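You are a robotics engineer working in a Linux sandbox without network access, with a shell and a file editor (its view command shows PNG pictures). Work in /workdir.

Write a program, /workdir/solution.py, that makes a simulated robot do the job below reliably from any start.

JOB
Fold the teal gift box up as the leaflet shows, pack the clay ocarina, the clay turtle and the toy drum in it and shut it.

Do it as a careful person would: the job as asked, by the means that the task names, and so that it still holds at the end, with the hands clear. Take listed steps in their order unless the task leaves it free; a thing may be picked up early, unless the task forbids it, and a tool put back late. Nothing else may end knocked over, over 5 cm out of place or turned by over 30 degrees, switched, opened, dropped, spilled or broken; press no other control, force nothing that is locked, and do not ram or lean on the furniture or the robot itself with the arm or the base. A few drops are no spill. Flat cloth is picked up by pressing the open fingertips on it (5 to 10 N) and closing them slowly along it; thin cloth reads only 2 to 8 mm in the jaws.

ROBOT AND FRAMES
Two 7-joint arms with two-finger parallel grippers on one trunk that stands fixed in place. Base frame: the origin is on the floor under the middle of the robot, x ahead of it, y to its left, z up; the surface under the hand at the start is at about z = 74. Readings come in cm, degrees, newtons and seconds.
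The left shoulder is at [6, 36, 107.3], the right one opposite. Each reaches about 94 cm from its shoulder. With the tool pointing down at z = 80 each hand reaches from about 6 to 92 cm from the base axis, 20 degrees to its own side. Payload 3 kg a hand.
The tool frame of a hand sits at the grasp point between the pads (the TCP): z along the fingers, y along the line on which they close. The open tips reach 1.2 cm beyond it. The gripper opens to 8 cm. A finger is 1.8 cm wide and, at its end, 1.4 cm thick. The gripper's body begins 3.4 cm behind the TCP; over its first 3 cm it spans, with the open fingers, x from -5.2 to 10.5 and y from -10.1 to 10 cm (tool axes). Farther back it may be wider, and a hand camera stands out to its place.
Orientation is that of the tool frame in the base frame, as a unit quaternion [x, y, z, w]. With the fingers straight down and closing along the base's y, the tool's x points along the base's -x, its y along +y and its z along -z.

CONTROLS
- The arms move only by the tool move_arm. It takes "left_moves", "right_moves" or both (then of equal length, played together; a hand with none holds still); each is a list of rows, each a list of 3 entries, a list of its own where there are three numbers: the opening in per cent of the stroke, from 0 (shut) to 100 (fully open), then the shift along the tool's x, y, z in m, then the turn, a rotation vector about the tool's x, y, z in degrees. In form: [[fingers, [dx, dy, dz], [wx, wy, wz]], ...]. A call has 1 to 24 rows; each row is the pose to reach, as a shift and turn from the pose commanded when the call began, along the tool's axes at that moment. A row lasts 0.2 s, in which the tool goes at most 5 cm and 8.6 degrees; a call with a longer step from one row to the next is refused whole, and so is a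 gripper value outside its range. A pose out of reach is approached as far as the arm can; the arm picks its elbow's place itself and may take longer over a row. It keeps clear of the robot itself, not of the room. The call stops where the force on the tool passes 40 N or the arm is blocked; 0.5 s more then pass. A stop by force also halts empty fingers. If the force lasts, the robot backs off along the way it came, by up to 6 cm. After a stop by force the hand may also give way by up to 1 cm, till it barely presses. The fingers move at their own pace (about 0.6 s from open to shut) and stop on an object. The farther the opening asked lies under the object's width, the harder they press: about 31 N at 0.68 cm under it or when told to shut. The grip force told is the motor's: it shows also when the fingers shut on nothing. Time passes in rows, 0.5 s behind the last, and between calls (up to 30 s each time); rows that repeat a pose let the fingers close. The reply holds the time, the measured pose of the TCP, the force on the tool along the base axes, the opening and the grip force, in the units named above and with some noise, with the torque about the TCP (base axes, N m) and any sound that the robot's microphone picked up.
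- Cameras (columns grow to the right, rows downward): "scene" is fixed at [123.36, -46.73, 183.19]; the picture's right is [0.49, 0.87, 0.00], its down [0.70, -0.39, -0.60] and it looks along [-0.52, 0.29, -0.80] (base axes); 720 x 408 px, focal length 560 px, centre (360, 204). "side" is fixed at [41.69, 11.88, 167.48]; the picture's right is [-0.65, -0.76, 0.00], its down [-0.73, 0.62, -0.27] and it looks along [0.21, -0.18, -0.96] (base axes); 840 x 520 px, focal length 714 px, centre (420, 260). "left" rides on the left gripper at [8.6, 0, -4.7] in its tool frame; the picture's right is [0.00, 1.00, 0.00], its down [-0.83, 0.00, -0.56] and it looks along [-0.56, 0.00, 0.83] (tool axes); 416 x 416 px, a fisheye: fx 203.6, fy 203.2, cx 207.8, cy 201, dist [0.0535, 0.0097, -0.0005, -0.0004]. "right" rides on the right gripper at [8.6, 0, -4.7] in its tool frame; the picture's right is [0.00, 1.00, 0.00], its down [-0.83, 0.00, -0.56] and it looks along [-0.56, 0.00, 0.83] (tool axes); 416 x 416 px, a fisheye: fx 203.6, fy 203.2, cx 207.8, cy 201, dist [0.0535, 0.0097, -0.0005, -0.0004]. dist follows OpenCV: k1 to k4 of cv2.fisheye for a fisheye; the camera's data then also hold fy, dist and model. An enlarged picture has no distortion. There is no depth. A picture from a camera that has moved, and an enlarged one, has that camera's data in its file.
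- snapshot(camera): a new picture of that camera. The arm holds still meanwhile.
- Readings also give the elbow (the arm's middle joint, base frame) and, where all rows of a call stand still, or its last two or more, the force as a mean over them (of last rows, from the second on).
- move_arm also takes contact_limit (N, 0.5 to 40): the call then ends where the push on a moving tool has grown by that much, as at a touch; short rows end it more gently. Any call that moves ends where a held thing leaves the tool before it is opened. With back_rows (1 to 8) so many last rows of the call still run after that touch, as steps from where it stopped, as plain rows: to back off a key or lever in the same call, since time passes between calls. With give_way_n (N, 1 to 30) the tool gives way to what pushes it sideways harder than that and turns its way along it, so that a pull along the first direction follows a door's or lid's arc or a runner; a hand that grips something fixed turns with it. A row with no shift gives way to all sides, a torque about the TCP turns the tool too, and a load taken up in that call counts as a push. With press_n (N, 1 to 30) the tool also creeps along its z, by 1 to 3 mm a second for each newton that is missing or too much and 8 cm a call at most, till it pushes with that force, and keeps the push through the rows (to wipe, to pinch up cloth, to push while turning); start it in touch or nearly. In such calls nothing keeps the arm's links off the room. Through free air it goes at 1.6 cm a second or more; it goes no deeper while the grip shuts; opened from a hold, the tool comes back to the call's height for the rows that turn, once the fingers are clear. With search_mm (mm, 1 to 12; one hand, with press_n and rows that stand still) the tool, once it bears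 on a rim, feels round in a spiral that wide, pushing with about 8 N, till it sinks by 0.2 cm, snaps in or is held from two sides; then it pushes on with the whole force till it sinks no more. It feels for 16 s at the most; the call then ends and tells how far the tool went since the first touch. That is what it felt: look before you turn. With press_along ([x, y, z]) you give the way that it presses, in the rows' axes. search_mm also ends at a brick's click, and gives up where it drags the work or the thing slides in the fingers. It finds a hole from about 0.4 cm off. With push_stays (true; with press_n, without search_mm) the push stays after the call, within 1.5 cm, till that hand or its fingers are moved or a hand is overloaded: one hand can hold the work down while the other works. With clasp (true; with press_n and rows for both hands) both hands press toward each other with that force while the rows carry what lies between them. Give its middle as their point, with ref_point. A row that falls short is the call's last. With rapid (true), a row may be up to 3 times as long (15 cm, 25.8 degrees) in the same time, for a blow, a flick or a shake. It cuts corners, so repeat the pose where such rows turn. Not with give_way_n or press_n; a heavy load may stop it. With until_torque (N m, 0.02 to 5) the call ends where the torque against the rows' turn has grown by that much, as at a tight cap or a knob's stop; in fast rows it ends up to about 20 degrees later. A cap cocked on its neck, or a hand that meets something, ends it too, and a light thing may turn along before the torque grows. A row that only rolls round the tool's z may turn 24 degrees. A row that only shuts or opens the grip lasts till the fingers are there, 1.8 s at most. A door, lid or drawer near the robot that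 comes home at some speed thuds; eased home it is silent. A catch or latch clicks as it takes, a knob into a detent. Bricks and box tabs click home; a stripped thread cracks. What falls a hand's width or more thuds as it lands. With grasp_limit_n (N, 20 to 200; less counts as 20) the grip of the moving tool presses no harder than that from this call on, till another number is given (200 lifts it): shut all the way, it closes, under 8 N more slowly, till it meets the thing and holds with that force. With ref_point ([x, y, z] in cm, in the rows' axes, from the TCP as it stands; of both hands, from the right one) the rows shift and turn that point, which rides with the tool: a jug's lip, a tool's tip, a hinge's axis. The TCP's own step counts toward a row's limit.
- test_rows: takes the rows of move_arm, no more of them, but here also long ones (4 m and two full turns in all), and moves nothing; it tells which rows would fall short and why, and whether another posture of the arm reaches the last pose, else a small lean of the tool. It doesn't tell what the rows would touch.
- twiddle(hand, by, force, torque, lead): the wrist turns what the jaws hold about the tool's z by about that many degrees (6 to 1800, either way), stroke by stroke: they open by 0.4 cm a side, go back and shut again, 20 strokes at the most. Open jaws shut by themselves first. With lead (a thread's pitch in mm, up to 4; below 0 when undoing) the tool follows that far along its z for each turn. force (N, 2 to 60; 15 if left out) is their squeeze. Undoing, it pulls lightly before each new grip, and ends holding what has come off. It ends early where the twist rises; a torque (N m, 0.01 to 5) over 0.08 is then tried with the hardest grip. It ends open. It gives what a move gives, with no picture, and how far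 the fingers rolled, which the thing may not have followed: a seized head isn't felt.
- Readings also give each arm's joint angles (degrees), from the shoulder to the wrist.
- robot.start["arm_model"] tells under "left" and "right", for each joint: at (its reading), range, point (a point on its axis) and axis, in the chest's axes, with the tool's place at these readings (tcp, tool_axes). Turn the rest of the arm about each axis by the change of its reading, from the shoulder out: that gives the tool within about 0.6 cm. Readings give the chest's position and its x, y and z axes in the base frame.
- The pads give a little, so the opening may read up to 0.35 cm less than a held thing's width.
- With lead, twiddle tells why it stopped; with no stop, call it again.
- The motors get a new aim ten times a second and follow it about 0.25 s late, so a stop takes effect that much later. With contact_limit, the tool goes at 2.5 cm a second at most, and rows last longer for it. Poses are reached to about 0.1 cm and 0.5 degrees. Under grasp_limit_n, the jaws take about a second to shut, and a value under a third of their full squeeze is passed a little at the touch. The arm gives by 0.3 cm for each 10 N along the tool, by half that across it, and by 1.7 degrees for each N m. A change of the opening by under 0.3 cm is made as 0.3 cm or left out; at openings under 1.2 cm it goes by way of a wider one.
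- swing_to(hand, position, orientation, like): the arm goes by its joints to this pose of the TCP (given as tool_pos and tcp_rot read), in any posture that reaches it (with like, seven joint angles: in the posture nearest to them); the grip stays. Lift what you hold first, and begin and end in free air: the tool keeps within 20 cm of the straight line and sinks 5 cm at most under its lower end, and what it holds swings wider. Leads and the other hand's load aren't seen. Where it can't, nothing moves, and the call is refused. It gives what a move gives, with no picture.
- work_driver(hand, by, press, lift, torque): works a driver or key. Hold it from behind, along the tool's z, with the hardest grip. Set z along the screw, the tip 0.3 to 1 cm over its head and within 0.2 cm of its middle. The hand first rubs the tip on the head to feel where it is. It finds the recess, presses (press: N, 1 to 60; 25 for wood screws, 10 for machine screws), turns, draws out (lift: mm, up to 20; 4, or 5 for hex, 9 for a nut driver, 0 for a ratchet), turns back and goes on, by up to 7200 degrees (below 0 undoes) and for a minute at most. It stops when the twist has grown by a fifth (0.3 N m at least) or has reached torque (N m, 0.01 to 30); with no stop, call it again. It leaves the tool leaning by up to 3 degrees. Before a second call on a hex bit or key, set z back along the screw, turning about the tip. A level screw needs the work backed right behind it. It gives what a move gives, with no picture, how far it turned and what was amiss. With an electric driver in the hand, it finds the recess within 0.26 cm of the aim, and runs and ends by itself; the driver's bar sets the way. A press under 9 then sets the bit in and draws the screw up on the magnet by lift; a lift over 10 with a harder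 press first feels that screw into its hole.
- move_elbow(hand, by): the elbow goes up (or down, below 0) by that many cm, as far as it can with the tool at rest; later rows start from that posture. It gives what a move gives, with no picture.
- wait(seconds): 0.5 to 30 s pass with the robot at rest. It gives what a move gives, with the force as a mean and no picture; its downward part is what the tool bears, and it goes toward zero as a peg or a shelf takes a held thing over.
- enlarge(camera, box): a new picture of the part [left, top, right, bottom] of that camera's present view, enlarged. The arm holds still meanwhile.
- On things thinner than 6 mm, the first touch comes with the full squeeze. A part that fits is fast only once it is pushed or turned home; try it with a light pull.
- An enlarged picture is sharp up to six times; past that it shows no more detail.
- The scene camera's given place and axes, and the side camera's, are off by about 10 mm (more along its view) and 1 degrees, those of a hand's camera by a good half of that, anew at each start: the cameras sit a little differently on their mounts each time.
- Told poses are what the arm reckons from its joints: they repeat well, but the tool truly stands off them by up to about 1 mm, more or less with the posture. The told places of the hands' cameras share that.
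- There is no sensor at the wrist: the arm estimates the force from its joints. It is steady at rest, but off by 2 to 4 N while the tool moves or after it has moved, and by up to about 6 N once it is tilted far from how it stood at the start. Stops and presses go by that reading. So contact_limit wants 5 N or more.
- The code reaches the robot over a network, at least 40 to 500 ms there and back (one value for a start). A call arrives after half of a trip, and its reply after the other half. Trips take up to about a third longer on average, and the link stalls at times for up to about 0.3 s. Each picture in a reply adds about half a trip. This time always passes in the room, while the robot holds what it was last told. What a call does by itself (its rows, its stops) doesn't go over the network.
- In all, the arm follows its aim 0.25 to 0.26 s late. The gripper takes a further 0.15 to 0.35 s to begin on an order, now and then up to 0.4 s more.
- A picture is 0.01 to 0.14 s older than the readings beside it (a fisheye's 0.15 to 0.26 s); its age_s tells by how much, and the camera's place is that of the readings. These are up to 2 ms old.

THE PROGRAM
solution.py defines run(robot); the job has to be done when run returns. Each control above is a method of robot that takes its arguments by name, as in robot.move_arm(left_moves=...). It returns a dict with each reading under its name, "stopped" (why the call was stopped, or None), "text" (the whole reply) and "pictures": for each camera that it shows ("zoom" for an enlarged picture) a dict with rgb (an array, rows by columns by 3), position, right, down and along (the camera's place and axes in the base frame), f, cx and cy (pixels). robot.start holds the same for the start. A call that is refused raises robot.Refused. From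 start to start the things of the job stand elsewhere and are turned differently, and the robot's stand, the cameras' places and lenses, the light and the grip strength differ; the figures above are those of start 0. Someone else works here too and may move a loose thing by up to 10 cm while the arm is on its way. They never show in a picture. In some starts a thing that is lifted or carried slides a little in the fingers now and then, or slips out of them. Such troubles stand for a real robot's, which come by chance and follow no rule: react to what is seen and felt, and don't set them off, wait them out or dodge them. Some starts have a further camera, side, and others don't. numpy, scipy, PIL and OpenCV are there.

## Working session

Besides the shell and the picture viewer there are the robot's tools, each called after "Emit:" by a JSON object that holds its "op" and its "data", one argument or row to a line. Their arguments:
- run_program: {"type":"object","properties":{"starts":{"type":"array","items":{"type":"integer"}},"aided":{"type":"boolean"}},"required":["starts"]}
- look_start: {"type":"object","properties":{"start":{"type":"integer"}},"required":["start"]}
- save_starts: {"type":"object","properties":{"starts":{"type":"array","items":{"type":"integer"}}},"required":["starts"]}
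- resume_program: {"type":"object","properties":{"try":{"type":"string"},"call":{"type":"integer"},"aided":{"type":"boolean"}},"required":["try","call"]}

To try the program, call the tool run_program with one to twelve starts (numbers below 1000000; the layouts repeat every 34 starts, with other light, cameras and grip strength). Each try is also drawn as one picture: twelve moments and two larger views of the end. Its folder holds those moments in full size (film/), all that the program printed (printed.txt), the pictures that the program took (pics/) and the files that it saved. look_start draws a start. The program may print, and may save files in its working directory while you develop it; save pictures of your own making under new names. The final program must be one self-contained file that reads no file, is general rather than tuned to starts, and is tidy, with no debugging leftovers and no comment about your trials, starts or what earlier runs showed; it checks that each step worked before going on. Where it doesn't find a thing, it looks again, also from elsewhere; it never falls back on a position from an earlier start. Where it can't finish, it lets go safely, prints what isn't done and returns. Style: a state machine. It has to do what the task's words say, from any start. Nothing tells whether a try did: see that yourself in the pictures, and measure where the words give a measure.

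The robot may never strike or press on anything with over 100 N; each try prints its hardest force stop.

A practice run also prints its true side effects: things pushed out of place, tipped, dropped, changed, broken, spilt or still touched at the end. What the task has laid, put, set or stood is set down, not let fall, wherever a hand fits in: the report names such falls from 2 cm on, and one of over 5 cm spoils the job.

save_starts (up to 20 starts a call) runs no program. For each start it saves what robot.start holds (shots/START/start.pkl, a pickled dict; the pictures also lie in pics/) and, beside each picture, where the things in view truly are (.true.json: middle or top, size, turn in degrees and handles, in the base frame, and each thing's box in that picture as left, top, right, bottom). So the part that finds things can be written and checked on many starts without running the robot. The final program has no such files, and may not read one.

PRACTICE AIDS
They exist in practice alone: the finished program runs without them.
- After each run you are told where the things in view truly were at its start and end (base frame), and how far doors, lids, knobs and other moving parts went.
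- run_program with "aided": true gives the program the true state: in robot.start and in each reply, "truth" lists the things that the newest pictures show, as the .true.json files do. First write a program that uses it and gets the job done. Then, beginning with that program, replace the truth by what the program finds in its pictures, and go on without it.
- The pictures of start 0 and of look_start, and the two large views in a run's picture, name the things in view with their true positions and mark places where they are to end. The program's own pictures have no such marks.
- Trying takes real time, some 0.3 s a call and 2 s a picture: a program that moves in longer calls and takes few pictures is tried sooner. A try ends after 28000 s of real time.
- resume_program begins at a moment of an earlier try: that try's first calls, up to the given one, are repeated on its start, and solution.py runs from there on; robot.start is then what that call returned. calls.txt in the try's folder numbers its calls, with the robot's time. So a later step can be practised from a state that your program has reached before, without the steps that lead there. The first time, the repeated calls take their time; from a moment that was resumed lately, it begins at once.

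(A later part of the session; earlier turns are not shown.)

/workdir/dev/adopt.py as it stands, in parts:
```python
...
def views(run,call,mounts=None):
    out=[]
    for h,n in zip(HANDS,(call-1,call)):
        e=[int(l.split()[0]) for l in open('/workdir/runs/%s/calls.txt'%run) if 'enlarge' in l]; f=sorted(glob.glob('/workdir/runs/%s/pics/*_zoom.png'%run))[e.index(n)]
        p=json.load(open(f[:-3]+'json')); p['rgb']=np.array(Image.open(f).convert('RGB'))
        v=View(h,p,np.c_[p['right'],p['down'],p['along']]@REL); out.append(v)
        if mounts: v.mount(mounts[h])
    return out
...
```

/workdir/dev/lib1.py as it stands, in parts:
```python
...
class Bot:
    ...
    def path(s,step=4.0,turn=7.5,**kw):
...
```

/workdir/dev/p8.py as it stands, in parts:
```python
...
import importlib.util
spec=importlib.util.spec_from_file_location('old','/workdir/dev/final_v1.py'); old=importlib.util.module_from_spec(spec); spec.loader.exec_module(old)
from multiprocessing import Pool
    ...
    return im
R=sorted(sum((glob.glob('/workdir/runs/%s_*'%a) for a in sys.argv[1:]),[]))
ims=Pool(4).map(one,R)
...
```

```bash
cd /workdir; cmp solution.py dev/final_v2.py && echo same; ls runs/102_start142/ runs/102_start142/pics | tr '\n' ' ' | cut -c1-900; echo; head -3 runs/102_start143/calls.txt; grep -n -i -E "stop|force" runs/102_start143/calls.txt | head
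```

```text
same
runs/102_start142/: calls.txt film film.png pics printed.txt solution.py  runs/102_start142/pics: 000_left.json 000_left.png 000_right.json 000_right.png 000_scene.json 000_scene.png 000_side.json 000_side.png 005_zoom.json 005_zoom.png 006_zoom.json 006_zoom.png 009_zoom.json 009_zoom.png 010_zoom.json 010_zoom.png 014_zoom.json 014_zoom.png 015_zoom.json 015_zoom.png 029_zoom.json 029_zoom.png 030_zoom.json 030_zoom.png 059_zoom.json 059_zoom.png 061_zoom.json 061_zoom.png 087_zoom.json 087_zoom.png 088_zoom.json 088_zoom.png 110_zoom.json 110_zoom.png 111_zoom.json 111_zoom.png 132_zoom.json 132_zoom.png 133_zoom.json 133_zoom.png 156_zoom.json 156_zoom.png 157_zoom.json 157_zoom.png 172_zoom.json 172_zoom.png 173_zoom.json 173_zoom.png 184_zoom.json 184_zoom.png 185_zoom.json 185_zoom.png 206_zoom.json 206_zoom.png 207_zoom.json 207_zoom.png 217_zoom.json 217_zoom.png 218_zoom.json 2

1 1.0 s move_arm
2 3.3 s move_arm
3 4.6 s swing_to
```

View /workdir/runs/102_start142/film.png

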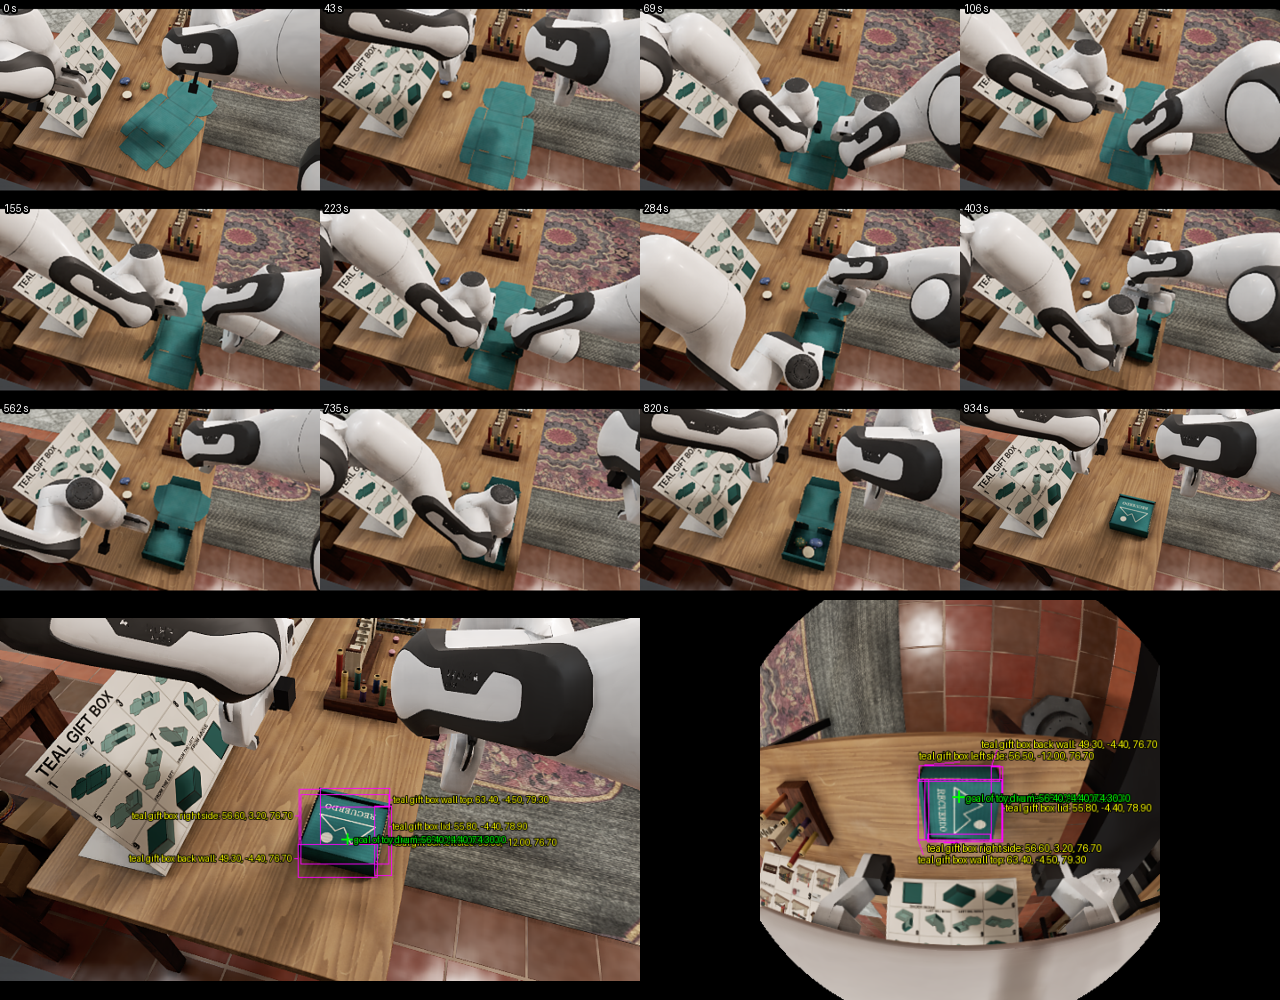

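```bash
cd /workdir; cat > dev/ends.py <<'EOF'
"""ends.py RUNPREFIX : for each try, the last look into the packed tray and the last look at the shut box"""
import sys,glob,cv2,numpy as np,re
sys.path.insert(0,'/workdir/dev')
tiles=[]
for r in sorted(glob.glob('/workdir/runs/%s_*'%sys.argv[1])):
    c=[l.split() for l in open(r+'/calls.txt')]; e=[int(l[0]) for l in c if l[-1]=='enlarge']
    pics=sorted(glob.glob(r+'/pics/*_zoom.png'))
    pairs=[i for i,n in enumerate(e) if n-1 in e]
    col=[]
    for i in (pairs[-2],pairs[-1]):
        im=cv2.imread(pics[i]); h,w=im.shape[:2]; im=cv2.resize(im[int(.12*h):int(.72*h),int(.2*w):int(.8*w)],(250,250),interpolation=cv2.INTER_CUBIC); col.append(im)
    cv2.putText(col[0],r.split('start')[1],(4,18),0,0.6,(255,255,255),2)
    tiles.append(np.vstack(col))
while len(tiles)%6: tiles.append(tiles[0]*0)
cv2.imwrite('/tmp/ends.png',np.vstack([np.hstack(tiles[i:i+6]) for i in range(0,len(tiles),6)]))
EOF
python3 dev/ends.py 102
```

```text
(no output)
```

View /tmp/ends.png

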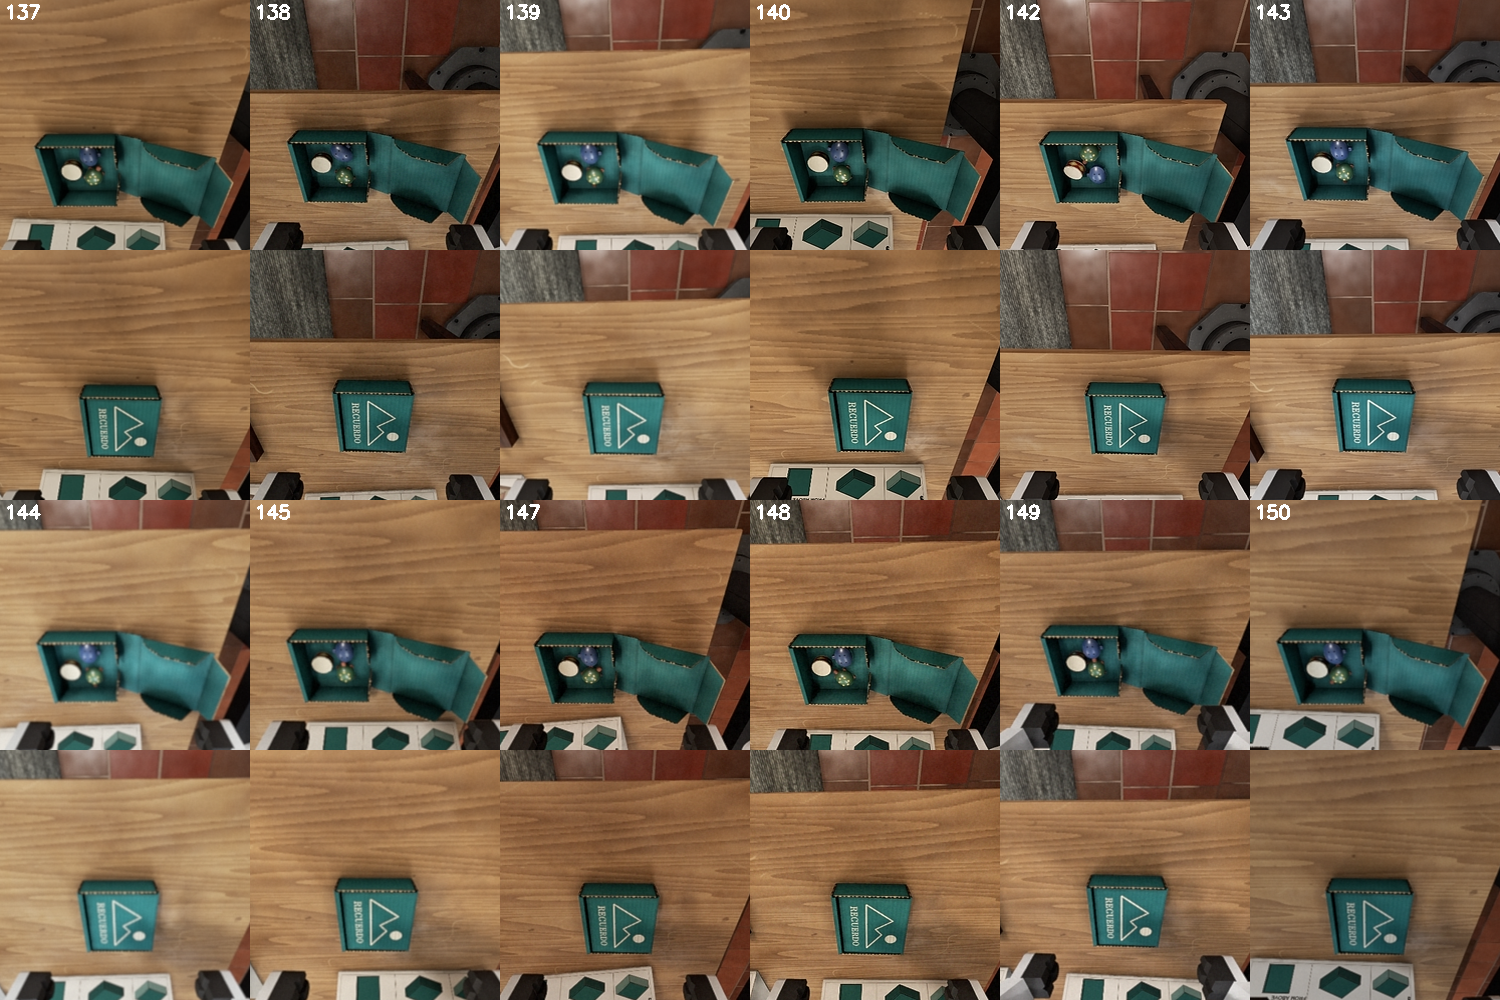

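Emit:
{"op": "run_program", "data": {
  "starts": [152,154,156,157,158,159,160,161,163,164,165,166],
  "aided": false
}}

```text
start 152: the program ran to its end; ended at 499 s after 239 calls; force stops 0; side effects: none; picture: runs/103_start152/film.png
truly, at the start (base frame, cm): teal gift box middle [50.6, -23.1, 74.1], turned 113.0 degrees; clay ocarina middle [37.1, -7.8, 75.1], turned -92.0 degrees; teal gift box inside top [50.4, -23.1, 74.3], turned 113.0 degrees; clay turtle middle [64.5, 0.2, 75.1], turned -125.0 degrees; toy drum middle [72.4, -2.3, 75.1], turned -1.0 degrees; leaflet middle [50.8, 18.4, 87.3], turned -6.0 degrees; teal gift box left back ear middle [45.6, -36.2, 74.1], turned to 0.0 degrees (shut 90.0, open 0.0); teal gift box back wall middle [41.6, -26.9, 74.1], turned to -0.0 degrees (shut 90.0, open 0.0); teal gift box left lid wing middle [36.4, -39.0, 74.1], turned to 0.0 degrees (shut 90.0, open 0.0); teal gift box left side middle [54.6, -32.5, 74.1], turned to -0.0 degrees (shut 90.0, open 0.0); teal gift box lid middle [33.1, -30.4, 74.1], turned to -0.0 degrees (shut 90.0, open 0.0); teal gift box right back ear middle [37.7, -17.4, 74.1], turned to 0.0 degrees (shut 90.0, open 0.0); teal gift box lid flap middle [25.1, -33.8, 74.1], turned to 0.0 degrees (shut 90.0, open 0.0); teal gift box right lid wing middle [29.3, -22.2, 74.1], turned to 0.0 degrees (shut 90.0, open 0.0); teal gift box left front ear middle [63.5, -28.6, 74.1], turned to -0.0 degrees (shut 90.0, open 0.0); teal gift box right front ear middle [55.6, -9.9, 74.1], turned to -0.0 degrees (shut 90.0, open 0.0)
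truly, at the end (base frame, cm): teal gift box middle [79.5, -25.0, 74.1], turned 77.0 degrees; clay ocarina middle [37.1, -7.8, 75.1], turned -92.0 degrees; teal gift box inside top [79.3, -25.0, 74.3], turned 77.0 degrees; clay turtle middle [64.5, 0.2, 75.1], turned -125.0 degrees; toy drum middle [72.4, -2.3, 75.1], turned -1.0 degrees; teal gift box right lid wing middle [64.9, -12.2, 80.9], turned to 0.1 degrees (shut 90.0, open 0.0); teal gift box lid flap middle [56.9, -19.7, 86.4], turned to 32.6 degrees (shut 90.0, open 0.0); teal gift box lid middle [63.1, -21.2, 80.8], turned to -0.3 degrees (shut 90.0, open 0.0); teal gift box left lid wing middle [60.7, -30.0, 80.9], turned to 0.2 degrees (shut 90.0, open 0.0); teal gift box right back ear middle [73.8, -18.8, 76.7], turned to 86.3 degrees (shut 90.0, open 0.0); teal gift box right side middle [81.3, -17.6, 76.7], turned to 90.4 degrees (shut 90.0, open 0.0); flute pipe middle [90.8, -14.0, 79.8], turned 0.0 degrees; teal gift box back wall middle [70.5, -22.9, 75.6], turned to 34.3 degrees (shut 90.0, open 0.0); flute pipe middle [95.2, -11.5, 81.2], turned 0.0 degrees; teal gift box left back ear middle [71.5, -28.1, 76.7], turned to 85.6 degrees (shut 90.0, open 0.0); teal gift box left side middle [77.7, -32.5, 76.7], turned to 90.0 degrees (shut 90.0, open 0.0)
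truly, parts that move: teal gift box left back ear turns from 90 (shut) to 0 (open) degrees: 0 at the start, -43.2 to 163.3 on the way, 85.6 at the end; teal gift box back wall turns from 90 (shut) to 0 (open) degrees: -0 at the start, -0.3 to 84.5 on the way, 34.3 at the end; teal gift box left lid wing turns from 90 (shut) to 0 (open) degrees: 0 at the start, 0 to 0.2 on the way, 0.2 at the end; teal gift box left side turns from 90 (shut) to 0 (open) degrees: -0 at the start, -0 to 151.5 on the way, 90 at the end; teal gift box lid turns from 90 (shut) to 0 (open) degrees: -0 at the start, -0.3 to 11.8 on the way, -0.3 at the end; teal gift box right back ear turns from 90 (shut) to 0 (open) degrees: 0 at the start, -42.2 to 161.6 on the way, 86.3 at the end; teal gift box lid flap turns from 90 (shut) to 0 (open) degrees: 0 at the start, 0 to 90.1 on the way, 32.6 at the end; teal gift box right lid wing turns from 90 (shut) to 0 (open) degrees: 0 at the start, 0 to 0.1 on the way, 0.1 at the end
Trouble with back wall: the left hand fell short of its pose
While letting go: the left hand fell short of its pose
Trouble with back wall: the left hand fell short of its pose
While letting go: the left hand fell short of its pose
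Trouble with back wall: the left hand fell short of its pose
While letting go: the left hand fell short of its pose
Trouble with back wall: the left hand fell short of its pose
While letting go: the left hand fell short of its pose
Trouble with back wall: the left hand fell short of its pose
While letting go: the left hand fell short of its pose
Trouble with back wall: the left hand fell short of its pose
While letting go: the left hand fell short of its pose
Trouble with back wall: the left hand fell short of its pose
While letting go: the left hand fell short of its pose
While letting go: the left hand fell short of its pose
Not done: back wall, wings, pack, shut

start 154: the program ran to its end; ended at 838 s after 380 calls; force stops 0; side effects: none; picture: runs/103_start154/film.png
truly, at the start (base frame, cm): teal gift box middle [63.7, -0.5, 74.1], turned 85.0 degrees; clay ocarina middle [70.7, 16.2, 75.1], turned -9.0 degrees; teal gift box inside top [63.5, -0.4, 74.3], turned 85.0 degrees; clay turtle middle [79.4, 15.3, 75.1], turned 151.0 degrees; toy drum middle [49.4, 17.5, 75.1], turned 8.0 degrees; leaflet middle [50.4, 34.3, 87.3], turned 4.0 degrees; teal gift box left back ear middle [53.1, -9.7, 74.1], turned to 0.0 degrees (shut 90.0, open 0.0); teal gift box left lid wing middle [43.7, -7.7, 74.1], turned to 0.0 degrees (shut 90.0, open 0.0); teal gift box left side middle [62.7, -10.6, 74.1], turned to -0.0 degrees (shut 90.0, open 0.0); teal gift box back wall middle [54.0, 0.5, 74.1], turned to -0.0 degrees (shut 90.0, open 0.0); teal gift box lid middle [44.8, 1.3, 74.1], turned to 0.0 degrees (shut 90.0, open 0.0); teal gift box right lid wing middle [45.4, 10.4, 74.1], turned to 0.0 degrees (shut 90.0, open 0.0); teal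 gift box left front ear middle [72.4, -11.5, 74.1], turned to -0.0 degrees (shut 90.0, open 0.0); teal gift box lid flap middle [36.2, 2.1, 74.1], turned to 0.0 degrees (shut 90.0, open 0.0); teal gift box right back ear middle [55.0, 10.6, 74.1], turned to 0.0 degrees (shut 90.0, open 0.0); teal gift box front wall middle [73.4, -1.4, 74.1], turned to -0.0 degrees (shut 90.0, open 0.0)
truly, at the end (base frame, cm): teal gift box middle [61.7, 0.5, 74.1], turned 89.0 degrees; clay ocarina middle [60.3, -2.2, 75.4], turned -91.0 degrees; teal gift box inside top [61.5, 0.5, 74.3], turned 89.0 degrees; clay turtle middle [60.2, 3.9, 75.4], turned 92.0 degrees; toy drum middle [64.5, 0.8, 75.4], turned 74.0 degrees; teal gift box left lid wing middle [61.0, -6.6, 77.0], turned to 91.4 degrees (shut 90.0, open 0.0); teal gift box right lid wing middle [61.4, 7.7, 77.0], turned to 91.5 degrees (shut 90.0, open 0.0); teal gift box left side middle [61.5, -7.1, 76.7], turned to 91.3 degrees (shut 90.0, open 0.0); teal gift box right side middle [61.9, 8.2, 76.7], turned to 90.1 degrees (shut 90.0, open 0.0); teal gift box lid middle [61.0, 0.5, 79.0], turned to 94.7 degrees (shut 90.0, open 0.0); teal gift box wall top middle [68.5, 0.3, 79.3], turned to 87.6 degrees (shut 90.0, open 0.0); teal gift box left back ear middle [54.7, -4.0, 76.6], turned to 89.5 degrees (shut 90.0, open 0.0); teal gift box right back ear middle [55.0, 5.5, 76.7], turned to 89.5 degrees (shut 90.0, open 0.0); teal gift box left front ear middle [68.4, -4.3, 76.6], turned to 89.6 degrees (shut 90.0, open 0.0); teal gift box right front ear middle [68.6, 5.1, 76.7], turned to 89.6 degrees (shut 90.0, open 0.0); leaflet middle [50.4, 34.3, 87.3], turned 4.0 degrees
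truly, parts that move: teal gift box left back ear turns from 90 (shut) to 0 (open) degrees: 0 at the start, -47.9 to 164.9 on the way, 89.5 at the end; teal gift box left lid wing turns from 90 (shut) to 0 (open) degrees: 0 at the start, 0 to 171.3 on the way, 91.4 at the end; teal gift box left side turns from 90 (shut) to 0 (open) degrees: -0 at the start, -0 to 152.6 on the way, 91.3 at the end; teal gift box back wall turns from 90 (shut) to 0 (open) degrees: -0 at the start, -1.1 to 90.5 on the way, 86.6 at the end; teal gift box lid turns from 90 (shut) to 0 (open) degrees: 0 at the start, -0.7 to 94.7 on the way, 94.7 at the end; teal gift box right lid wing turns from 90 (shut) to 0 (open) degrees: 0 at the start, 0 to 171.2 on the way, 91.5 at the end; teal gift box left front ear turns from 90 (shut) to 0 (open) degrees: -0 at the start, -47.9 to 160.1 on the way, 89.6 at the end; teal gift box lid flap turns from 90 (shut) to 0 (open) degrees: 0 at the start, 0 to 112.3 on the way, 85.1 at the end
The box is folded, packed and shut.

start 156: the program ran to its end; ended at 1031 s after 398 calls; force stops 0; side effects: none; picture: runs/103_start156/film.png
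truly, at the start (base frame, cm): teal gift box middle [67.9, -8.4, 74.1], turned 81.0 degrees; clay ocarina middle [89.1, 12.5, 75.1], turned 118.0 degrees; teal gift box inside top [67.7, -8.4, 74.3], turned 81.0 degrees; clay turtle middle [66.8, 12.0, 75.1], turned -58.0 degrees; toy drum middle [51.6, 13.0, 75.1], turned 153.0 degrees; leaflet middle [62.4, 29.2, 87.3], turned -4.0 degrees; teal gift box left back ear middle [56.8, -17.1, 74.1], turned to 0.0 degrees (shut 90.0, open 0.0); teal gift box left side middle [66.3, -18.5, 74.1], turned to -0.0 degrees (shut 90.0, open 0.0); teal gift box back wall middle [58.3, -7.0, 74.1], turned to -0.0 degrees (shut 90.0, open 0.0); teal gift box left lid wing middle [47.5, -14.5, 74.1], turned to 0.0 degrees (shut 90.0, open 0.0); teal gift box left front ear middle [76.0, -20.0, 74.1], turned to -0.0 degrees (shut 90.0, open 0.0); teal gift box lid middle [49.2, -5.6, 74.1], turned to 0.0 degrees (shut 90.0, open 0.0); teal gift box front wall middle [77.5, -9.9, 74.1], turned to -0.0 degrees (shut 90.0, open 0.0); teal gift box wall top middle [80.3, -10.4, 74.1], turned to -0.0 degrees (shut 90.0, open 0.0); teal gift box right back ear middle [59.9, 3.1, 74.1], turned to 0.0 degrees (shut 90.0, open 0.0); teal gift box right side middle [69.4, 1.7, 74.1], turned to -0.0 degrees (shut 90.0, open 0.0)
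truly, at the end (base frame, cm): teal gift box middle [59.7, -2.5, 74.1], turned 89.0 degrees; clay ocarina middle [58.2, -5.0, 75.4], turned -175.0 degrees; teal gift box inside top [59.5, -2.5, 74.3], turned 89.0 degrees; clay turtle middle [58.4, 0.2, 75.4], turned -72.0 degrees; toy drum middle [62.7, -1.5, 75.4], turned -110.0 degrees; leaflet middle [62.7, 30.3, 87.3], turned -5.0 degrees; teal gift box right lid wing middle [59.4, 4.6, 77.0], turned to 93.6 degrees (shut 90.0, open 0.0); teal gift box left lid wing middle [59.0, -9.6, 77.0], turned to 93.8 degrees (shut 90.0, open 0.0); teal gift box right side middle [59.8, 5.1, 76.7], turned to 91.4 degrees (shut 90.0, open 0.0); teal gift box left side middle [59.5, -10.1, 76.7], turned to 90.4 degrees (shut 90.0, open 0.0); teal gift box lid middle [59.0, -2.5, 79.0], turned to 94.8 degrees (shut 90.0, open 0.0); teal gift box right back ear middle [52.9, 2.4, 76.6], turned to 89.5 degrees (shut 90.0, open 0.0); teal gift box left back ear middle [52.7, -7.1, 76.7], turned to 89.5 degrees (shut 90.0, open 0.0); teal gift box wall top middle [66.5, -2.7, 79.3], turned to 84.0 degrees (shut 90.0, open 0.0); teal gift box left front ear middle [66.4, -7.4, 76.7], turned to 89.6 degrees (shut 90.0, open 0.0); teal gift box right front ear middle [66.6, 2.0, 76.6], turned to 89.6 degrees (shut 90.0, open 0.0)
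truly, parts that move: teal gift box left back ear turns from 90 (shut) to 0 (open) degrees: 0 at the start, -46.9 to 166 on the way, 89.5 at the end; teal gift box left side turns from 90 (shut) to 0 (open) degrees: -0 at the start, -0 to 152.4 on the way, 90.4 at the end; teal gift box back wall turns from 90 (shut) to 0 (open) degrees: -0 at the start, -0.9 to 90.5 on the way, 86.6 at the end; teal gift box left lid wing turns from 90 (shut) to 0 (open) degrees: 0 at the start, 0 to 172 on the way, 93.8 at the end; teal gift box left front ear turns from 90 (shut) to 0 (open) degrees: -0 at the start, -46.9 to 164.5 on the way, 89.6 at the end; teal gift box lid turns from 90 (shut) to 0 (open) degrees: 0 at the start, -0.6 to 94.8 on the way, 94.8 at the end; teal gift box front wall turns from 90 (shut) to 0 (open) degrees: -0 at the start, -0 to 90.3 on the way, 89.5 at the end; teal gift box wall top turns from 90 (shut) to 0 (open) degrees: -0 at the start, -0 to 97.8 on the way, 84 at the end
Trouble with pack: stopped in row 6 (left hand): the arm was blocked (forearm on something outside); the commanded pose is now the measured one
The box is folded, packed and shut.

start 157: the program ran to its end; ended at 828 s after 400 calls; force stops 1, the hardest at 40 N; side effects: none; picture: runs/103_start157/film.png
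truly, at the start (base frame, cm): teal gift box middle [59.7, -3.4, 74.1], turned 96.0 degrees; clay ocarina middle [77.4, 12.1, 75.1], turned -88.0 degrees; teal gift box inside top [59.6, -3.5, 74.3], turned 96.0 degrees; clay turtle middle [66.6, 15.2, 75.1], turned 84.0 degrees; toy drum middle [46.2, 11.9, 75.1], turned -163.0 degrees; teal gift box left side middle [60.8, -13.6, 74.1], turned to -0.0 degrees (shut 90.0, open 0.0); leaflet middle [68.9, 33.4, 87.3], turned -4.0 degrees; teal gift box left back ear middle [51.1, -14.6, 74.1], turned to 0.0 degrees (shut 90.0, open 0.0); teal gift box left front ear middle [70.5, -12.6, 74.1], turned to -0.0 degrees (shut 90.0, open 0.0); teal gift box back wall middle [50.1, -4.4, 74.1], turned to -0.0 degrees (shut 90.0, open 0.0); teal gift box front wall middle [69.4, -2.4, 74.1], turned to -0.0 degrees (shut 90.0, open 0.0); teal gift box wall top middle [72.3, -2.1, 74.1], turned to -0.0 degrees (shut 90.0, open 0.0); teal gift box left lid wing middle [41.5, -14.5, 74.1], turned to 0.0 degrees (shut 90.0, open 0.0); teal gift box inner wall middle [75.1, -1.9, 74.1], turned to -0.0 degrees (shut 90.0, open 0.0); teal gift box right side middle [58.7, 6.7, 74.1], turned to -0.0 degrees (shut 90.0, open 0.0); teal gift box lid middle [40.9, -5.4, 74.1], turned to -0.0 degrees (shut 90.0, open 0.0)
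truly, at the end (base frame, cm): teal gift box middle [59.7, -2.2, 74.1], turned 89.0 degrees; clay ocarina middle [58.1, -5.5, 75.4], turned -94.0 degrees; teal gift box inside top [59.6, -2.2, 74.3], turned 89.0 degrees; clay turtle middle [58.3, 1.1, 75.4], turned 82.0 degrees; toy drum middle [62.8, -2.5, 75.4], turned -61.0 degrees; teal gift box right lid wing middle [59.4, 4.9, 77.1], turned to 91.2 degrees (shut 90.0, open 0.0); teal gift box left lid wing middle [59.1, -9.4, 77.1], turned to 91.6 degrees (shut 90.0, open 0.0); teal gift box right side middle [59.9, 5.4, 76.7], turned to 89.6 degrees (shut 90.0, open 0.0); teal gift box left side middle [59.6, -9.9, 76.7], turned to 89.9 degrees (shut 90.0, open 0.0); teal gift box lid middle [59.0, -2.2, 79.0], turned to 94.5 degrees (shut 90.0, open 0.0); teal gift box right back ear middle [53.0, 2.7, 76.7], turned to 89.5 degrees (shut 90.0, open 0.0); teal gift box wall top middle [66.6, -2.4, 79.3], turned to 88.2 degrees (shut 90.0, open 0.0); teal gift box left back ear middle [52.8, -6.9, 76.7], turned to 89.5 degrees (shut 90.0, open 0.0); teal gift box right front ear middle [66.7, 2.4, 76.7], turned to 89.6 degrees (shut 90.0, open 0.0); teal gift box left front ear middle [66.5, -7.1, 76.7], turned to 89.6 degrees (shut 90.0, open 0.0); leaflet middle [68.9, 33.4, 87.3], turned -4.0 degrees
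truly, parts that move: teal gift box left side turns from 90 (shut) to 0 (open) degrees: -0 at the start, -0 to 150.9 on the way, 89.9 at the end; teal gift box left back ear turns from 90 (shut) to 0 (open) degrees: 0 at the start, -41.8 to 159.3 on the way, 89.5 at the end; teal gift box left front ear turns from 90 (shut) to 0 (open) degrees: -0 at the start, -41.9 to 162.1 on the way, 89.6 at the end; teal gift box back wall turns from 90 (shut) to 0 (open) degrees: -0 at the start, -0.8 to 90.5 on the way, 86.6 at the end; teal gift box front wall turns from 90 (shut) to 0 (open) degrees: -0 at the start, -0 to 90.5 on the way, 89.4 at the end; teal gift box wall top turns from 90 (shut) to 0 (open) degrees: -0 at the start, -0 to 96.7 on the way, 88.2 at the end; teal gift box left lid wing turns from 90 (shut) to 0 (open) degrees: 0 at the start, 0 to 172 on the way, 91.6 at the end; teal gift box inner wall turns from 90 (shut) to 0 (open) degrees: -0 at the start, -3.6 to 109.4 on the way, 91 at the end
Trouble with wings: stopped in row 3 (left hand): the force on the tool passed its limit at 40 N (the readings are from after the stop); the commanded pose is now the measured one
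The box is folded, packed and shut.

start 158: the program ran to its end; ended at 975 s after 428 calls; force stops 0; side effects: none; picture: runs/103_start158/film.png
truly, at the start (base frame, cm): teal gift box middle [69.8, -14.3, 74.1], turned 92.0 degrees; clay ocarina middle [83.7, 5.3, 75.1], turned 147.0 degrees; teal gift box inside top [69.7, -14.3, 74.3], turned 92.0 degrees; clay turtle middle [61.6, 4.7, 75.1], turned 1.0 degrees; toy drum middle [44.4, 2.0, 75.1], turned 168.0 degrees; leaflet middle [55.9, 23.6, 87.3], turned -2.0 degrees; teal gift box left back ear middle [60.4, -24.8, 74.1], turned to 0.0 degrees (shut 90.0, open 0.0); teal gift box left lid wing middle [50.8, -24.0, 74.1], turned to 0.0 degrees (shut 90.0, open 0.0); teal gift box back wall middle [60.1, -14.6, 74.1], turned to -0.0 degrees (shut 90.0, open 0.0); teal gift box lid middle [50.9, -14.8, 74.1], turned to 0.0 degrees (shut 90.0, open 0.0); teal gift box left side middle [70.1, -24.5, 74.1], turned to -0.0 degrees (shut 90.0, open 0.0); teal gift box lid flap middle [42.2, -15.1, 74.1], turned to 0.0 degrees (shut 90.0, open 0.0); teal gift box right lid wing middle [50.4, -5.7, 74.1], turned to 0.0 degrees (shut 90.0, open 0.0); teal gift box right back ear middle [59.9, -4.4, 74.1], turned to 0.0 degrees (shut 90.0, open 0.0); teal gift box left front ear middle [79.8, -24.3, 74.1], turned to -0.0 degrees (shut 90.0, open 0.0); teal gift box right side middle [69.6, -4.1, 74.1], turned to -0.0 degrees (shut 90.0, open 0.0)
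truly, at the end (base frame, cm): teal gift box middle [57.1, -7.6, 74.1], turned 89.0 degrees; clay ocarina middle [56.3, -10.5, 75.4], turned -97.0 degrees; teal gift box inside top [56.9, -7.6, 74.3], turned 89.0 degrees; clay turtle middle [55.5, -5.2, 75.4], turned -87.0 degrees; toy drum middle [60.4, -6.5, 75.4], turned -89.0 degrees; leaflet middle [56.2, 23.8, 87.3], turned -2.0 degrees; teal gift box right lid wing middle [56.7, -0.4, 77.1], turned to 92.3 degrees (shut 90.0, open 0.0); teal gift box left lid wing middle [56.5, -14.7, 77.1], turned to 92.6 degrees (shut 90.0, open 0.0); teal gift box right side middle [57.2, 0.0, 76.7], turned to 91.4 degrees (shut 90.0, open 0.0); teal gift box left side middle [57.0, -15.2, 76.7], turned to 90.8 degrees (shut 90.0, open 0.0); teal gift box lid middle [56.4, -7.6, 79.0], turned to 94.4 degrees (shut 90.0, open 0.0); teal gift box right back ear middle [50.3, -2.7, 76.6], turned to 89.5 degrees (shut 90.0, open 0.0); teal gift box wall top middle [63.9, -7.7, 79.3], turned to 82.3 degrees (shut 90.0, open 0.0); teal gift box left back ear middle [50.2, -12.2, 76.7], turned to 89.5 degrees (shut 90.0, open 0.0); teal gift box left front ear middle [63.8, -12.4, 76.7], turned to 89.6 degrees (shut 90.0, open 0.0); teal gift box right front ear middle [64.0, -3.0, 76.6], turned to 89.6 degrees (shut 90.0, open 0.0)
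truly, parts that move: teal gift box left back ear turns from 90 (shut) to 0 (open) degrees: 0 at the start, -47.7 to 169.1 on the way, 89.5 at the end; teal gift box left lid wing turns from 90 (shut) to 0 (open) degrees: 0 at the start, 0 to 171.6 on the way, 92.6 at the end; teal gift box back wall turns from 90 (shut) to 0 (open) degrees: -0 at the start, -0.8 to 90.5 on the way, 87.7 at the end; teal gift box lid turns from 90 (shut) to 0 (open) degrees: 0 at the start, -0.7 to 94.4 on the way, 94.4 at the end; teal gift box left side turns from 90 (shut) to 0 (open) degrees: -0 at the start, -0 to 152.7 on the way, 90.8 at the end; teal gift box lid flap turns from 90 (shut) to 0 (open) degrees: 0 at the start, 0 to 110.6 on the way, 85.3 at the end; teal gift box right lid wing turns from 90 (shut) to 0 (open) degrees: 0 at the start, 0 to 171.5 on the way, 92.3 at the end; teal gift box right back ear turns from 90 (shut) to 0 (open) degrees: 0 at the start, -51.3 to 166.1 on the way, 89.5 at the end
Trouble with pack: the fingers met something beside the clay ocarina
Trouble with pack: stopped in row 6 (left hand): the arm was blocked (forearm on something outside); the commanded pose is now the measured one
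Trouble with pack: stopped in row 6 (left hand): the arm was blocked (forearm on something outside); the commanded pose is now the measured one
Trouble with pack: stopped in row 6 (left hand): the arm was blocked (forearm on something outside); the commanded pose is now the measured one
The box is folded, packed and shut.

start 159: the program ran to its end; ended at 865 s after 428 calls; force stops 0; side effects: none; picture: runs/103_start159/film.png
truly, at the start (base frame, cm): teal gift box middle [60.0, -13.6, 74.1], turned 121.0 degrees; clay ocarina middle [81.3, 0.6, 75.1], turned -41.0 degrees; teal gift box inside top [59.8, -13.7, 74.3], turned 121.0 degrees; clay turtle middle [63.1, 11.8, 75.1], turned -59.0 degrees; toy drum middle [40.8, 0.9, 75.1], turned -107.0 degrees; teal gift box left back ear middle [57.0, -27.3, 74.1], turned to 0.0 degrees (shut 90.0, open 0.0); leaflet middle [55.4, 28.1, 87.3], turned -4.0 degrees; teal gift box left lid wing middle [48.3, -31.4, 74.1], turned to 0.0 degrees (shut 90.0, open 0.0); teal gift box left side middle [65.3, -22.3, 74.1], turned to 0.0 degrees (shut 90.0, open 0.0); teal gift box back wall middle [51.7, -18.6, 74.1], turned to -0.0 degrees (shut 90.0, open 0.0); teal gift box lid middle [43.8, -23.4, 74.1], turned to -0.0 degrees (shut 90.0, open 0.0); teal gift box left front ear middle [73.6, -17.3, 74.1], turned to -0.0 degrees (shut 90.0, open 0.0); teal gift box lid flap middle [36.3, -27.9, 74.1], turned to 0.0 degrees (shut 90.0, open 0.0); teal gift box right back ear middle [46.4, -9.9, 74.1], turned to 0.0 degrees (shut 90.0, open 0.0); teal gift box front wall middle [68.3, -8.5, 74.1], turned to -0.0 degrees (shut 90.0, open 0.0); teal gift box right lid wing middle [38.8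, -15.8, 74.1], turned to 0.0 degrees (shut 90.0, open 0.0)
truly, at the end (base frame, cm): teal gift box middle [58.4, -4.5, 74.1], turned 90.0 degrees; clay ocarina middle [57.4, -6.5, 75.4], turned 58.0 degrees; teal gift box inside top [58.2, -4.5, 74.3], turned 90.0 degrees; clay turtle middle [60.6, -2.1, 75.4], turned 108.0 degrees; toy drum middle [55.8, -0.5, 75.4], turned -27.0 degrees; leaflet middle [55.4, 28.1, 87.3], turned -4.0 degrees; teal gift box right lid wing middle [57.9, 2.7, 77.0], turned to 90.6 degrees (shut 90.0, open 0.0); teal gift box right side middle [58.4, 3.1, 76.7], turned to 89.7 degrees (shut 90.0, open 0.0); teal gift box left lid wing middle [57.9, -11.7, 77.0], turned to 90.5 degrees (shut 90.0, open 0.0); teal gift box left side middle [58.3, -12.2, 76.7], turned to 90.3 degrees (shut 90.0, open 0.0); teal gift box lid middle [57.7, -4.5, 78.9], turned to 94.9 degrees (shut 90.0, open 0.0); teal gift box right back ear middle [51.6, 0.3, 76.7], turned to 89.5 degrees (shut 90.0, open 0.0); teal gift box wall top middle [65.2, -4.6, 79.3], turned to 81.7 degrees (shut 90.0, open 0.0); teal gift box left back ear middle [51.5, -9.3, 76.7], turned to 89.5 degrees (shut 90.0, open 0.0); teal gift box right front ear middle [65.2, 0.2, 76.7], turned to 89.6 degrees (shut 90.0, open 0.0); teal gift box left front ear middle [65.2, -9.3, 76.7], turned to 89.6 degrees (shut 90.0, open 0.0)
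truly, parts that move: teal gift box left back ear turns from 90 (shut) to 0 (open) degrees: 0 at the start, -46.2 to 166.1 on the way, 89.5 at the end; teal gift box left lid wing turns from 90 (shut) to 0 (open) degrees: 0 at the start, 0 to 171.1 on the way, 90.5 at the end; teal gift box left side turns from 90 (shut) to 0 (open) degrees: 0 at the start, 0 to 152.2 on the way, 90.3 at the end; teal gift box back wall turns from 90 (shut) to 0 (open) degrees: -0 at the start, -1.5 to 90.5 on the way, 86.7 at the end; teal gift box lid turns from 90 (shut) to 0 (open) degrees: -0 at the start, -0.9 to 94.9 on the way, 94.9 at the end; teal gift box left front ear turns from 90 (shut) to 0 (open) degrees: -0 at the start, -46.3 to 163.7 on the way, 89.6 at the end; teal gift box lid flap turns from 90 (shut) to 0 (open) degrees: 0 at the start, 0 to 122.3 on the way, 84.8 at the end; teal gift box right back ear turns from 90 (shut) to 0 (open) degrees: 0 at the start, -47.5 to 163.1 on the way, 89.5 at the end
The box is folded, packed and shut.

start 160: the program ran to its end; ended at 941 s after 434 calls; force stops 0; side effects: none; picture: runs/103_start160/film.png
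truly, at the start (base frame, cm): teal gift box middle [55.5, -0.3, 74.1], turned -121.0 degrees; clay ocarina middle [59.2, 21.1, 75.1], turned -24.0 degrees; teal gift box inside top [55.6, -0.4, 74.3], turned -121.0 degrees; clay turtle middle [67.2, 21.3, 75.1], turned -17.0 degrees; toy drum middle [49.6, 23.4, 75.1], turned 70.0 degrees; leaflet middle [53.0, 39.5, 87.3], turned -3.0 degrees; teal gift box right side middle [50.2, -9.1, 74.1], turned to -0.0 degrees (shut 90.0, open 0.0); teal gift box right back ear middle [58.5, -14.1, 74.1], turned to 0.0 degrees (shut 90.0, open 0.0); teal gift box right front ear middle [41.9, -4.1, 74.1], turned to -0.0 degrees (shut 90.0, open 0.0); teal gift box back wall middle [63.8, -5.3, 74.1], turned to -0.0 degrees (shut 90.0, open 0.0); teal gift box front wall middle [47.1, 4.7, 74.1], turned to -0.0 degrees (shut 90.0, open 0.0); teal gift box right lid wing middle [67.3, -18.1, 74.1], turned to 0.0 degrees (shut 90.0, open 0.0); teal gift box wall top middle [44.7, 6.2, 74.1], turned to -0.0 degrees (shut 90.0, open 0.0); teal gift box lid middle [71.7, -10.1, 74.1], turned to 0.0 degrees (shut 90.0, open 0.0); teal gift box left side middle [60.7, 8.4, 74.1], turned to -0.0 degrees (shut 90.0, open 0.0); teal gift box inner wall middle [42.2, 7.6, 74.1], turned to 0.0 degrees (shut 90.0, open 0.0)
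truly, at the end (base frame, cm): teal gift box middle [56.7, -4.8, 74.1], turned 89.0 degrees; clay ocarina middle [55.2, -1.3, 75.4], turned 108.0 degrees; teal gift box inside top [56.5, -4.8, 74.3], turned 89.0 degrees; clay turtle middle [55.0, -7.1, 75.4], turned 122.0 degrees; toy drum middle [60.3, -4.1, 75.4], turned 11.0 degrees; teal gift box right lid wing middle [56.2, 2.4, 77.0], turned to 91.3 degrees (shut 90.0, open 0.0); teal gift box right side middle [56.7, 2.8, 76.7], turned to 90.1 degrees (shut 90.0, open 0.0); teal gift box left lid wing middle [56.1, -11.9, 77.0], turned to 92.5 degrees (shut 90.0, open 0.0); teal gift box left side middle [56.6, -12.4, 76.7], turned to 91.4 degrees (shut 90.0, open 0.0); teal gift box lid middle [56.0, -4.8, 78.9], turned to 95.1 degrees (shut 90.0, open 0.0); teal gift box right back ear middle [49.9, 0.1, 76.7], turned to 89.5 degrees (shut 90.0, open 0.0); teal gift box wall top middle [63.5, -4.9, 79.3], turned to 88.3 degrees (shut 90.0, open 0.0); teal gift box right front ear middle [63.5, -0.1, 76.7], turned to 89.6 degrees (shut 90.0, open 0.0); teal gift box left back ear middle [49.8, -9.5, 76.6], turned to 89.5 degrees (shut 90.0, open 0.0); teal gift box left front ear middle [63.5, -9.5, 76.6], turned to 89.6 degrees (shut 90.0, open 0.0); teal gift box inner wall middle [63.1, -4.9, 76.8], turned to 90.9 degrees (shut 90.0, open 0.0)
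truly, parts that move: teal gift box right side turns from 90 (shut) to 0 (open) degrees: -0 at the start, -8.6 to 153.4 on the way, 90.1 at the end; teal gift box right back ear turns from 90 (shut) to 0 (open) degrees: 0 at the start, -50.5 to 166.6 on the way, 89.5 at the end; teal gift box right front ear turns from 90 (shut) to 0 (open) degrees: -0 at the start, -50.6 to 162.9 on the way, 89.6 at the end; teal gift box back wall turns from 90 (shut) to 0 (open) degrees: -0 at the start, -0.1 to 90.5 on the way, 87.7 at the end; teal gift box front wall turns from 90 (shut) to 0 (open) degrees: -0 at the start, -0.1 to 90.6 on the way, 89.4 at the end; teal gift box right lid wing turns from 90 (shut) to 0 (open) degrees: 0 at the start, 0 to 171.2 on the way, 91.3 at the end; teal gift box wall top turns from 90 (shut) to 0 (open) degrees: -0 at the start, -0 to 97.6 on the way, 88.3 at the end; teal gift box lid turns from 90 (shut) to 0 (open) degrees: 0 at the start, -0.7 to 95.1 on the way, 95.1 at the end
The box is folded, packed and shut.

start 161: the program ran to its end; ended at 954 s after 366 calls; force stops 0; side effects: none; picture: runs/103_start161/film.png
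truly, at the start (base frame, cm): teal gift box middle [46.8, -8.3, 74.1], turned -80.0 degrees; clay ocarina middle [81.4, 6.2, 75.1], turned -26.0 degrees; teal gift box inside top [47.0, -8.3, 74.3], turned -80.0 degrees; clay turtle middle [67.4, 13.1, 75.1], turned -11.0 degrees; toy drum middle [41.9, 10.4, 75.1], turned 178.0 degrees; leaflet middle [59.0, 32.2, 87.3], turned 1.0 degrees; teal gift box right side middle [48.5, -18.4, 74.1], turned to -0.0 degrees (shut 90.0, open 0.0); teal gift box right front ear middle [38.9, -20.0, 74.1], turned to -0.0 degrees (shut 90.0, open 0.0); teal gift box right back ear middle [58.1, -16.8, 74.1], turned to 0.0 degrees (shut 90.0, open 0.0); teal gift box front wall middle [37.2, -10.0, 74.1], turned to -0.0 degrees (shut 90.0, open 0.0); teal gift box wall top middle [34.4, -10.4, 74.1], turned to -0.0 degrees (shut 90.0, open 0.0); teal gift box inner wall middle [31.6, -10.9, 74.1], turned to 0.0 degrees (shut 90.0, open 0.0); teal gift box back wall middle [56.4, -6.7, 74.1], turned to -0.0 degrees (shut 90.0, open 0.0); teal gift box left back ear middle [54.6, 3.4, 74.1], turned to 0.0 degrees (shut 90.0, open 0.0); teal gift box left side middle [45.1, 1.7, 74.1], turned to -0.0 degrees (shut 90.0, open 0.0); teal gift box right lid wing middle [67.3, -14.1, 74.1], turned to 0.0 degrees (shut 90.0, open 0.0)
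truly, at the end (base frame, cm): teal gift box middle [56.5, -7.3, 74.1], turned 89.0 degrees; clay ocarina middle [54.7, -4.1, 75.4], turned -115.0 degrees; teal gift box inside top [56.3, -7.3, 74.3], turned 89.0 degrees; clay turtle middle [54.6, -9.6, 75.4], turned 95.0 degrees; toy drum middle [59.5, -7.4, 75.4], turned 146.0 degrees; teal gift box left lid wing middle [55.9, -14.5, 77.1], turned to 92.1 degrees (shut 90.0, open 0.0); teal gift box right lid wing middle [56.1, -0.3, 77.1], turned to 93.4 degrees (shut 90.0, open 0.0); teal gift box left side middle [56.4, -14.9, 76.7], turned to 91.5 degrees (shut 90.0, open 0.0); teal gift box right side middle [56.6, 0.3, 76.7], turned to 89.6 degrees (shut 90.0, open 0.0); teal gift box lid middle [55.8, -7.3, 79.0], turned to 94.2 degrees (shut 90.0, open 0.0); teal gift box right back ear middle [49.7, -2.4, 76.7], turned to 89.4 degrees (shut 90.0, open 0.0); teal gift box wall top middle [63.3, -7.4, 79.3], turned to 84.8 degrees (shut 90.0, open 0.0); teal gift box left back ear middle [49.6, -12.0, 76.6], turned to 89.5 degrees (shut 90.0, open 0.0); teal gift box right front ear middle [63.4, -2.7, 76.7], turned to 89.6 degrees (shut 90.0, open 0.0); teal gift box left front ear middle [63.3, -12.1, 76.6], turned to 89.6 degrees (shut 90.0, open 0.0); teal gift box back wall middle [49.2, -7.3, 76.7], turned to 87.6 degrees (shut 90.0, open 0.0)
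truly, parts that move: teal gift box right side turns from 90 (shut) to 0 (open) degrees: -0 at the start, -6.2 to 153.5 on the way, 89.6 at the end; teal gift box right front ear turns from 90 (shut) to 0 (open) degrees: -0 at the start, -50.8 to 162 on the way, 89.6 at the end; teal gift box right back ear turns from 90 (shut) to 0 (open) degrees: 0 at the start, -50.8 to 164.6 on the way, 89.4 at the end; teal gift box front wall turns from 90 (shut) to 0 (open) degrees: -0 at the start, -0 to 90.6 on the way, 89.5 at the end; teal gift box wall top turns from 90 (shut) to 0 (open) degrees: -0 at the start, -0 to 98 on the way, 84.8 at the end; teal gift box inner wall turns from 90 (shut) to 0 (open) degrees: 0 at the start, -2.4 to 110.4 on the way, 94.4 at the end; teal gift box back wall turns from 90 (shut) to 0 (open) degrees: -0 at the start, -0.1 to 90.5 on the way, 87.6 at the end; teal gift box left back ear turns from 90 (shut) to 0 (open) degrees: 0 at the start, -41.4 to 162.9 on the way, 89.5 at the end
The box is folded, packed and shut.

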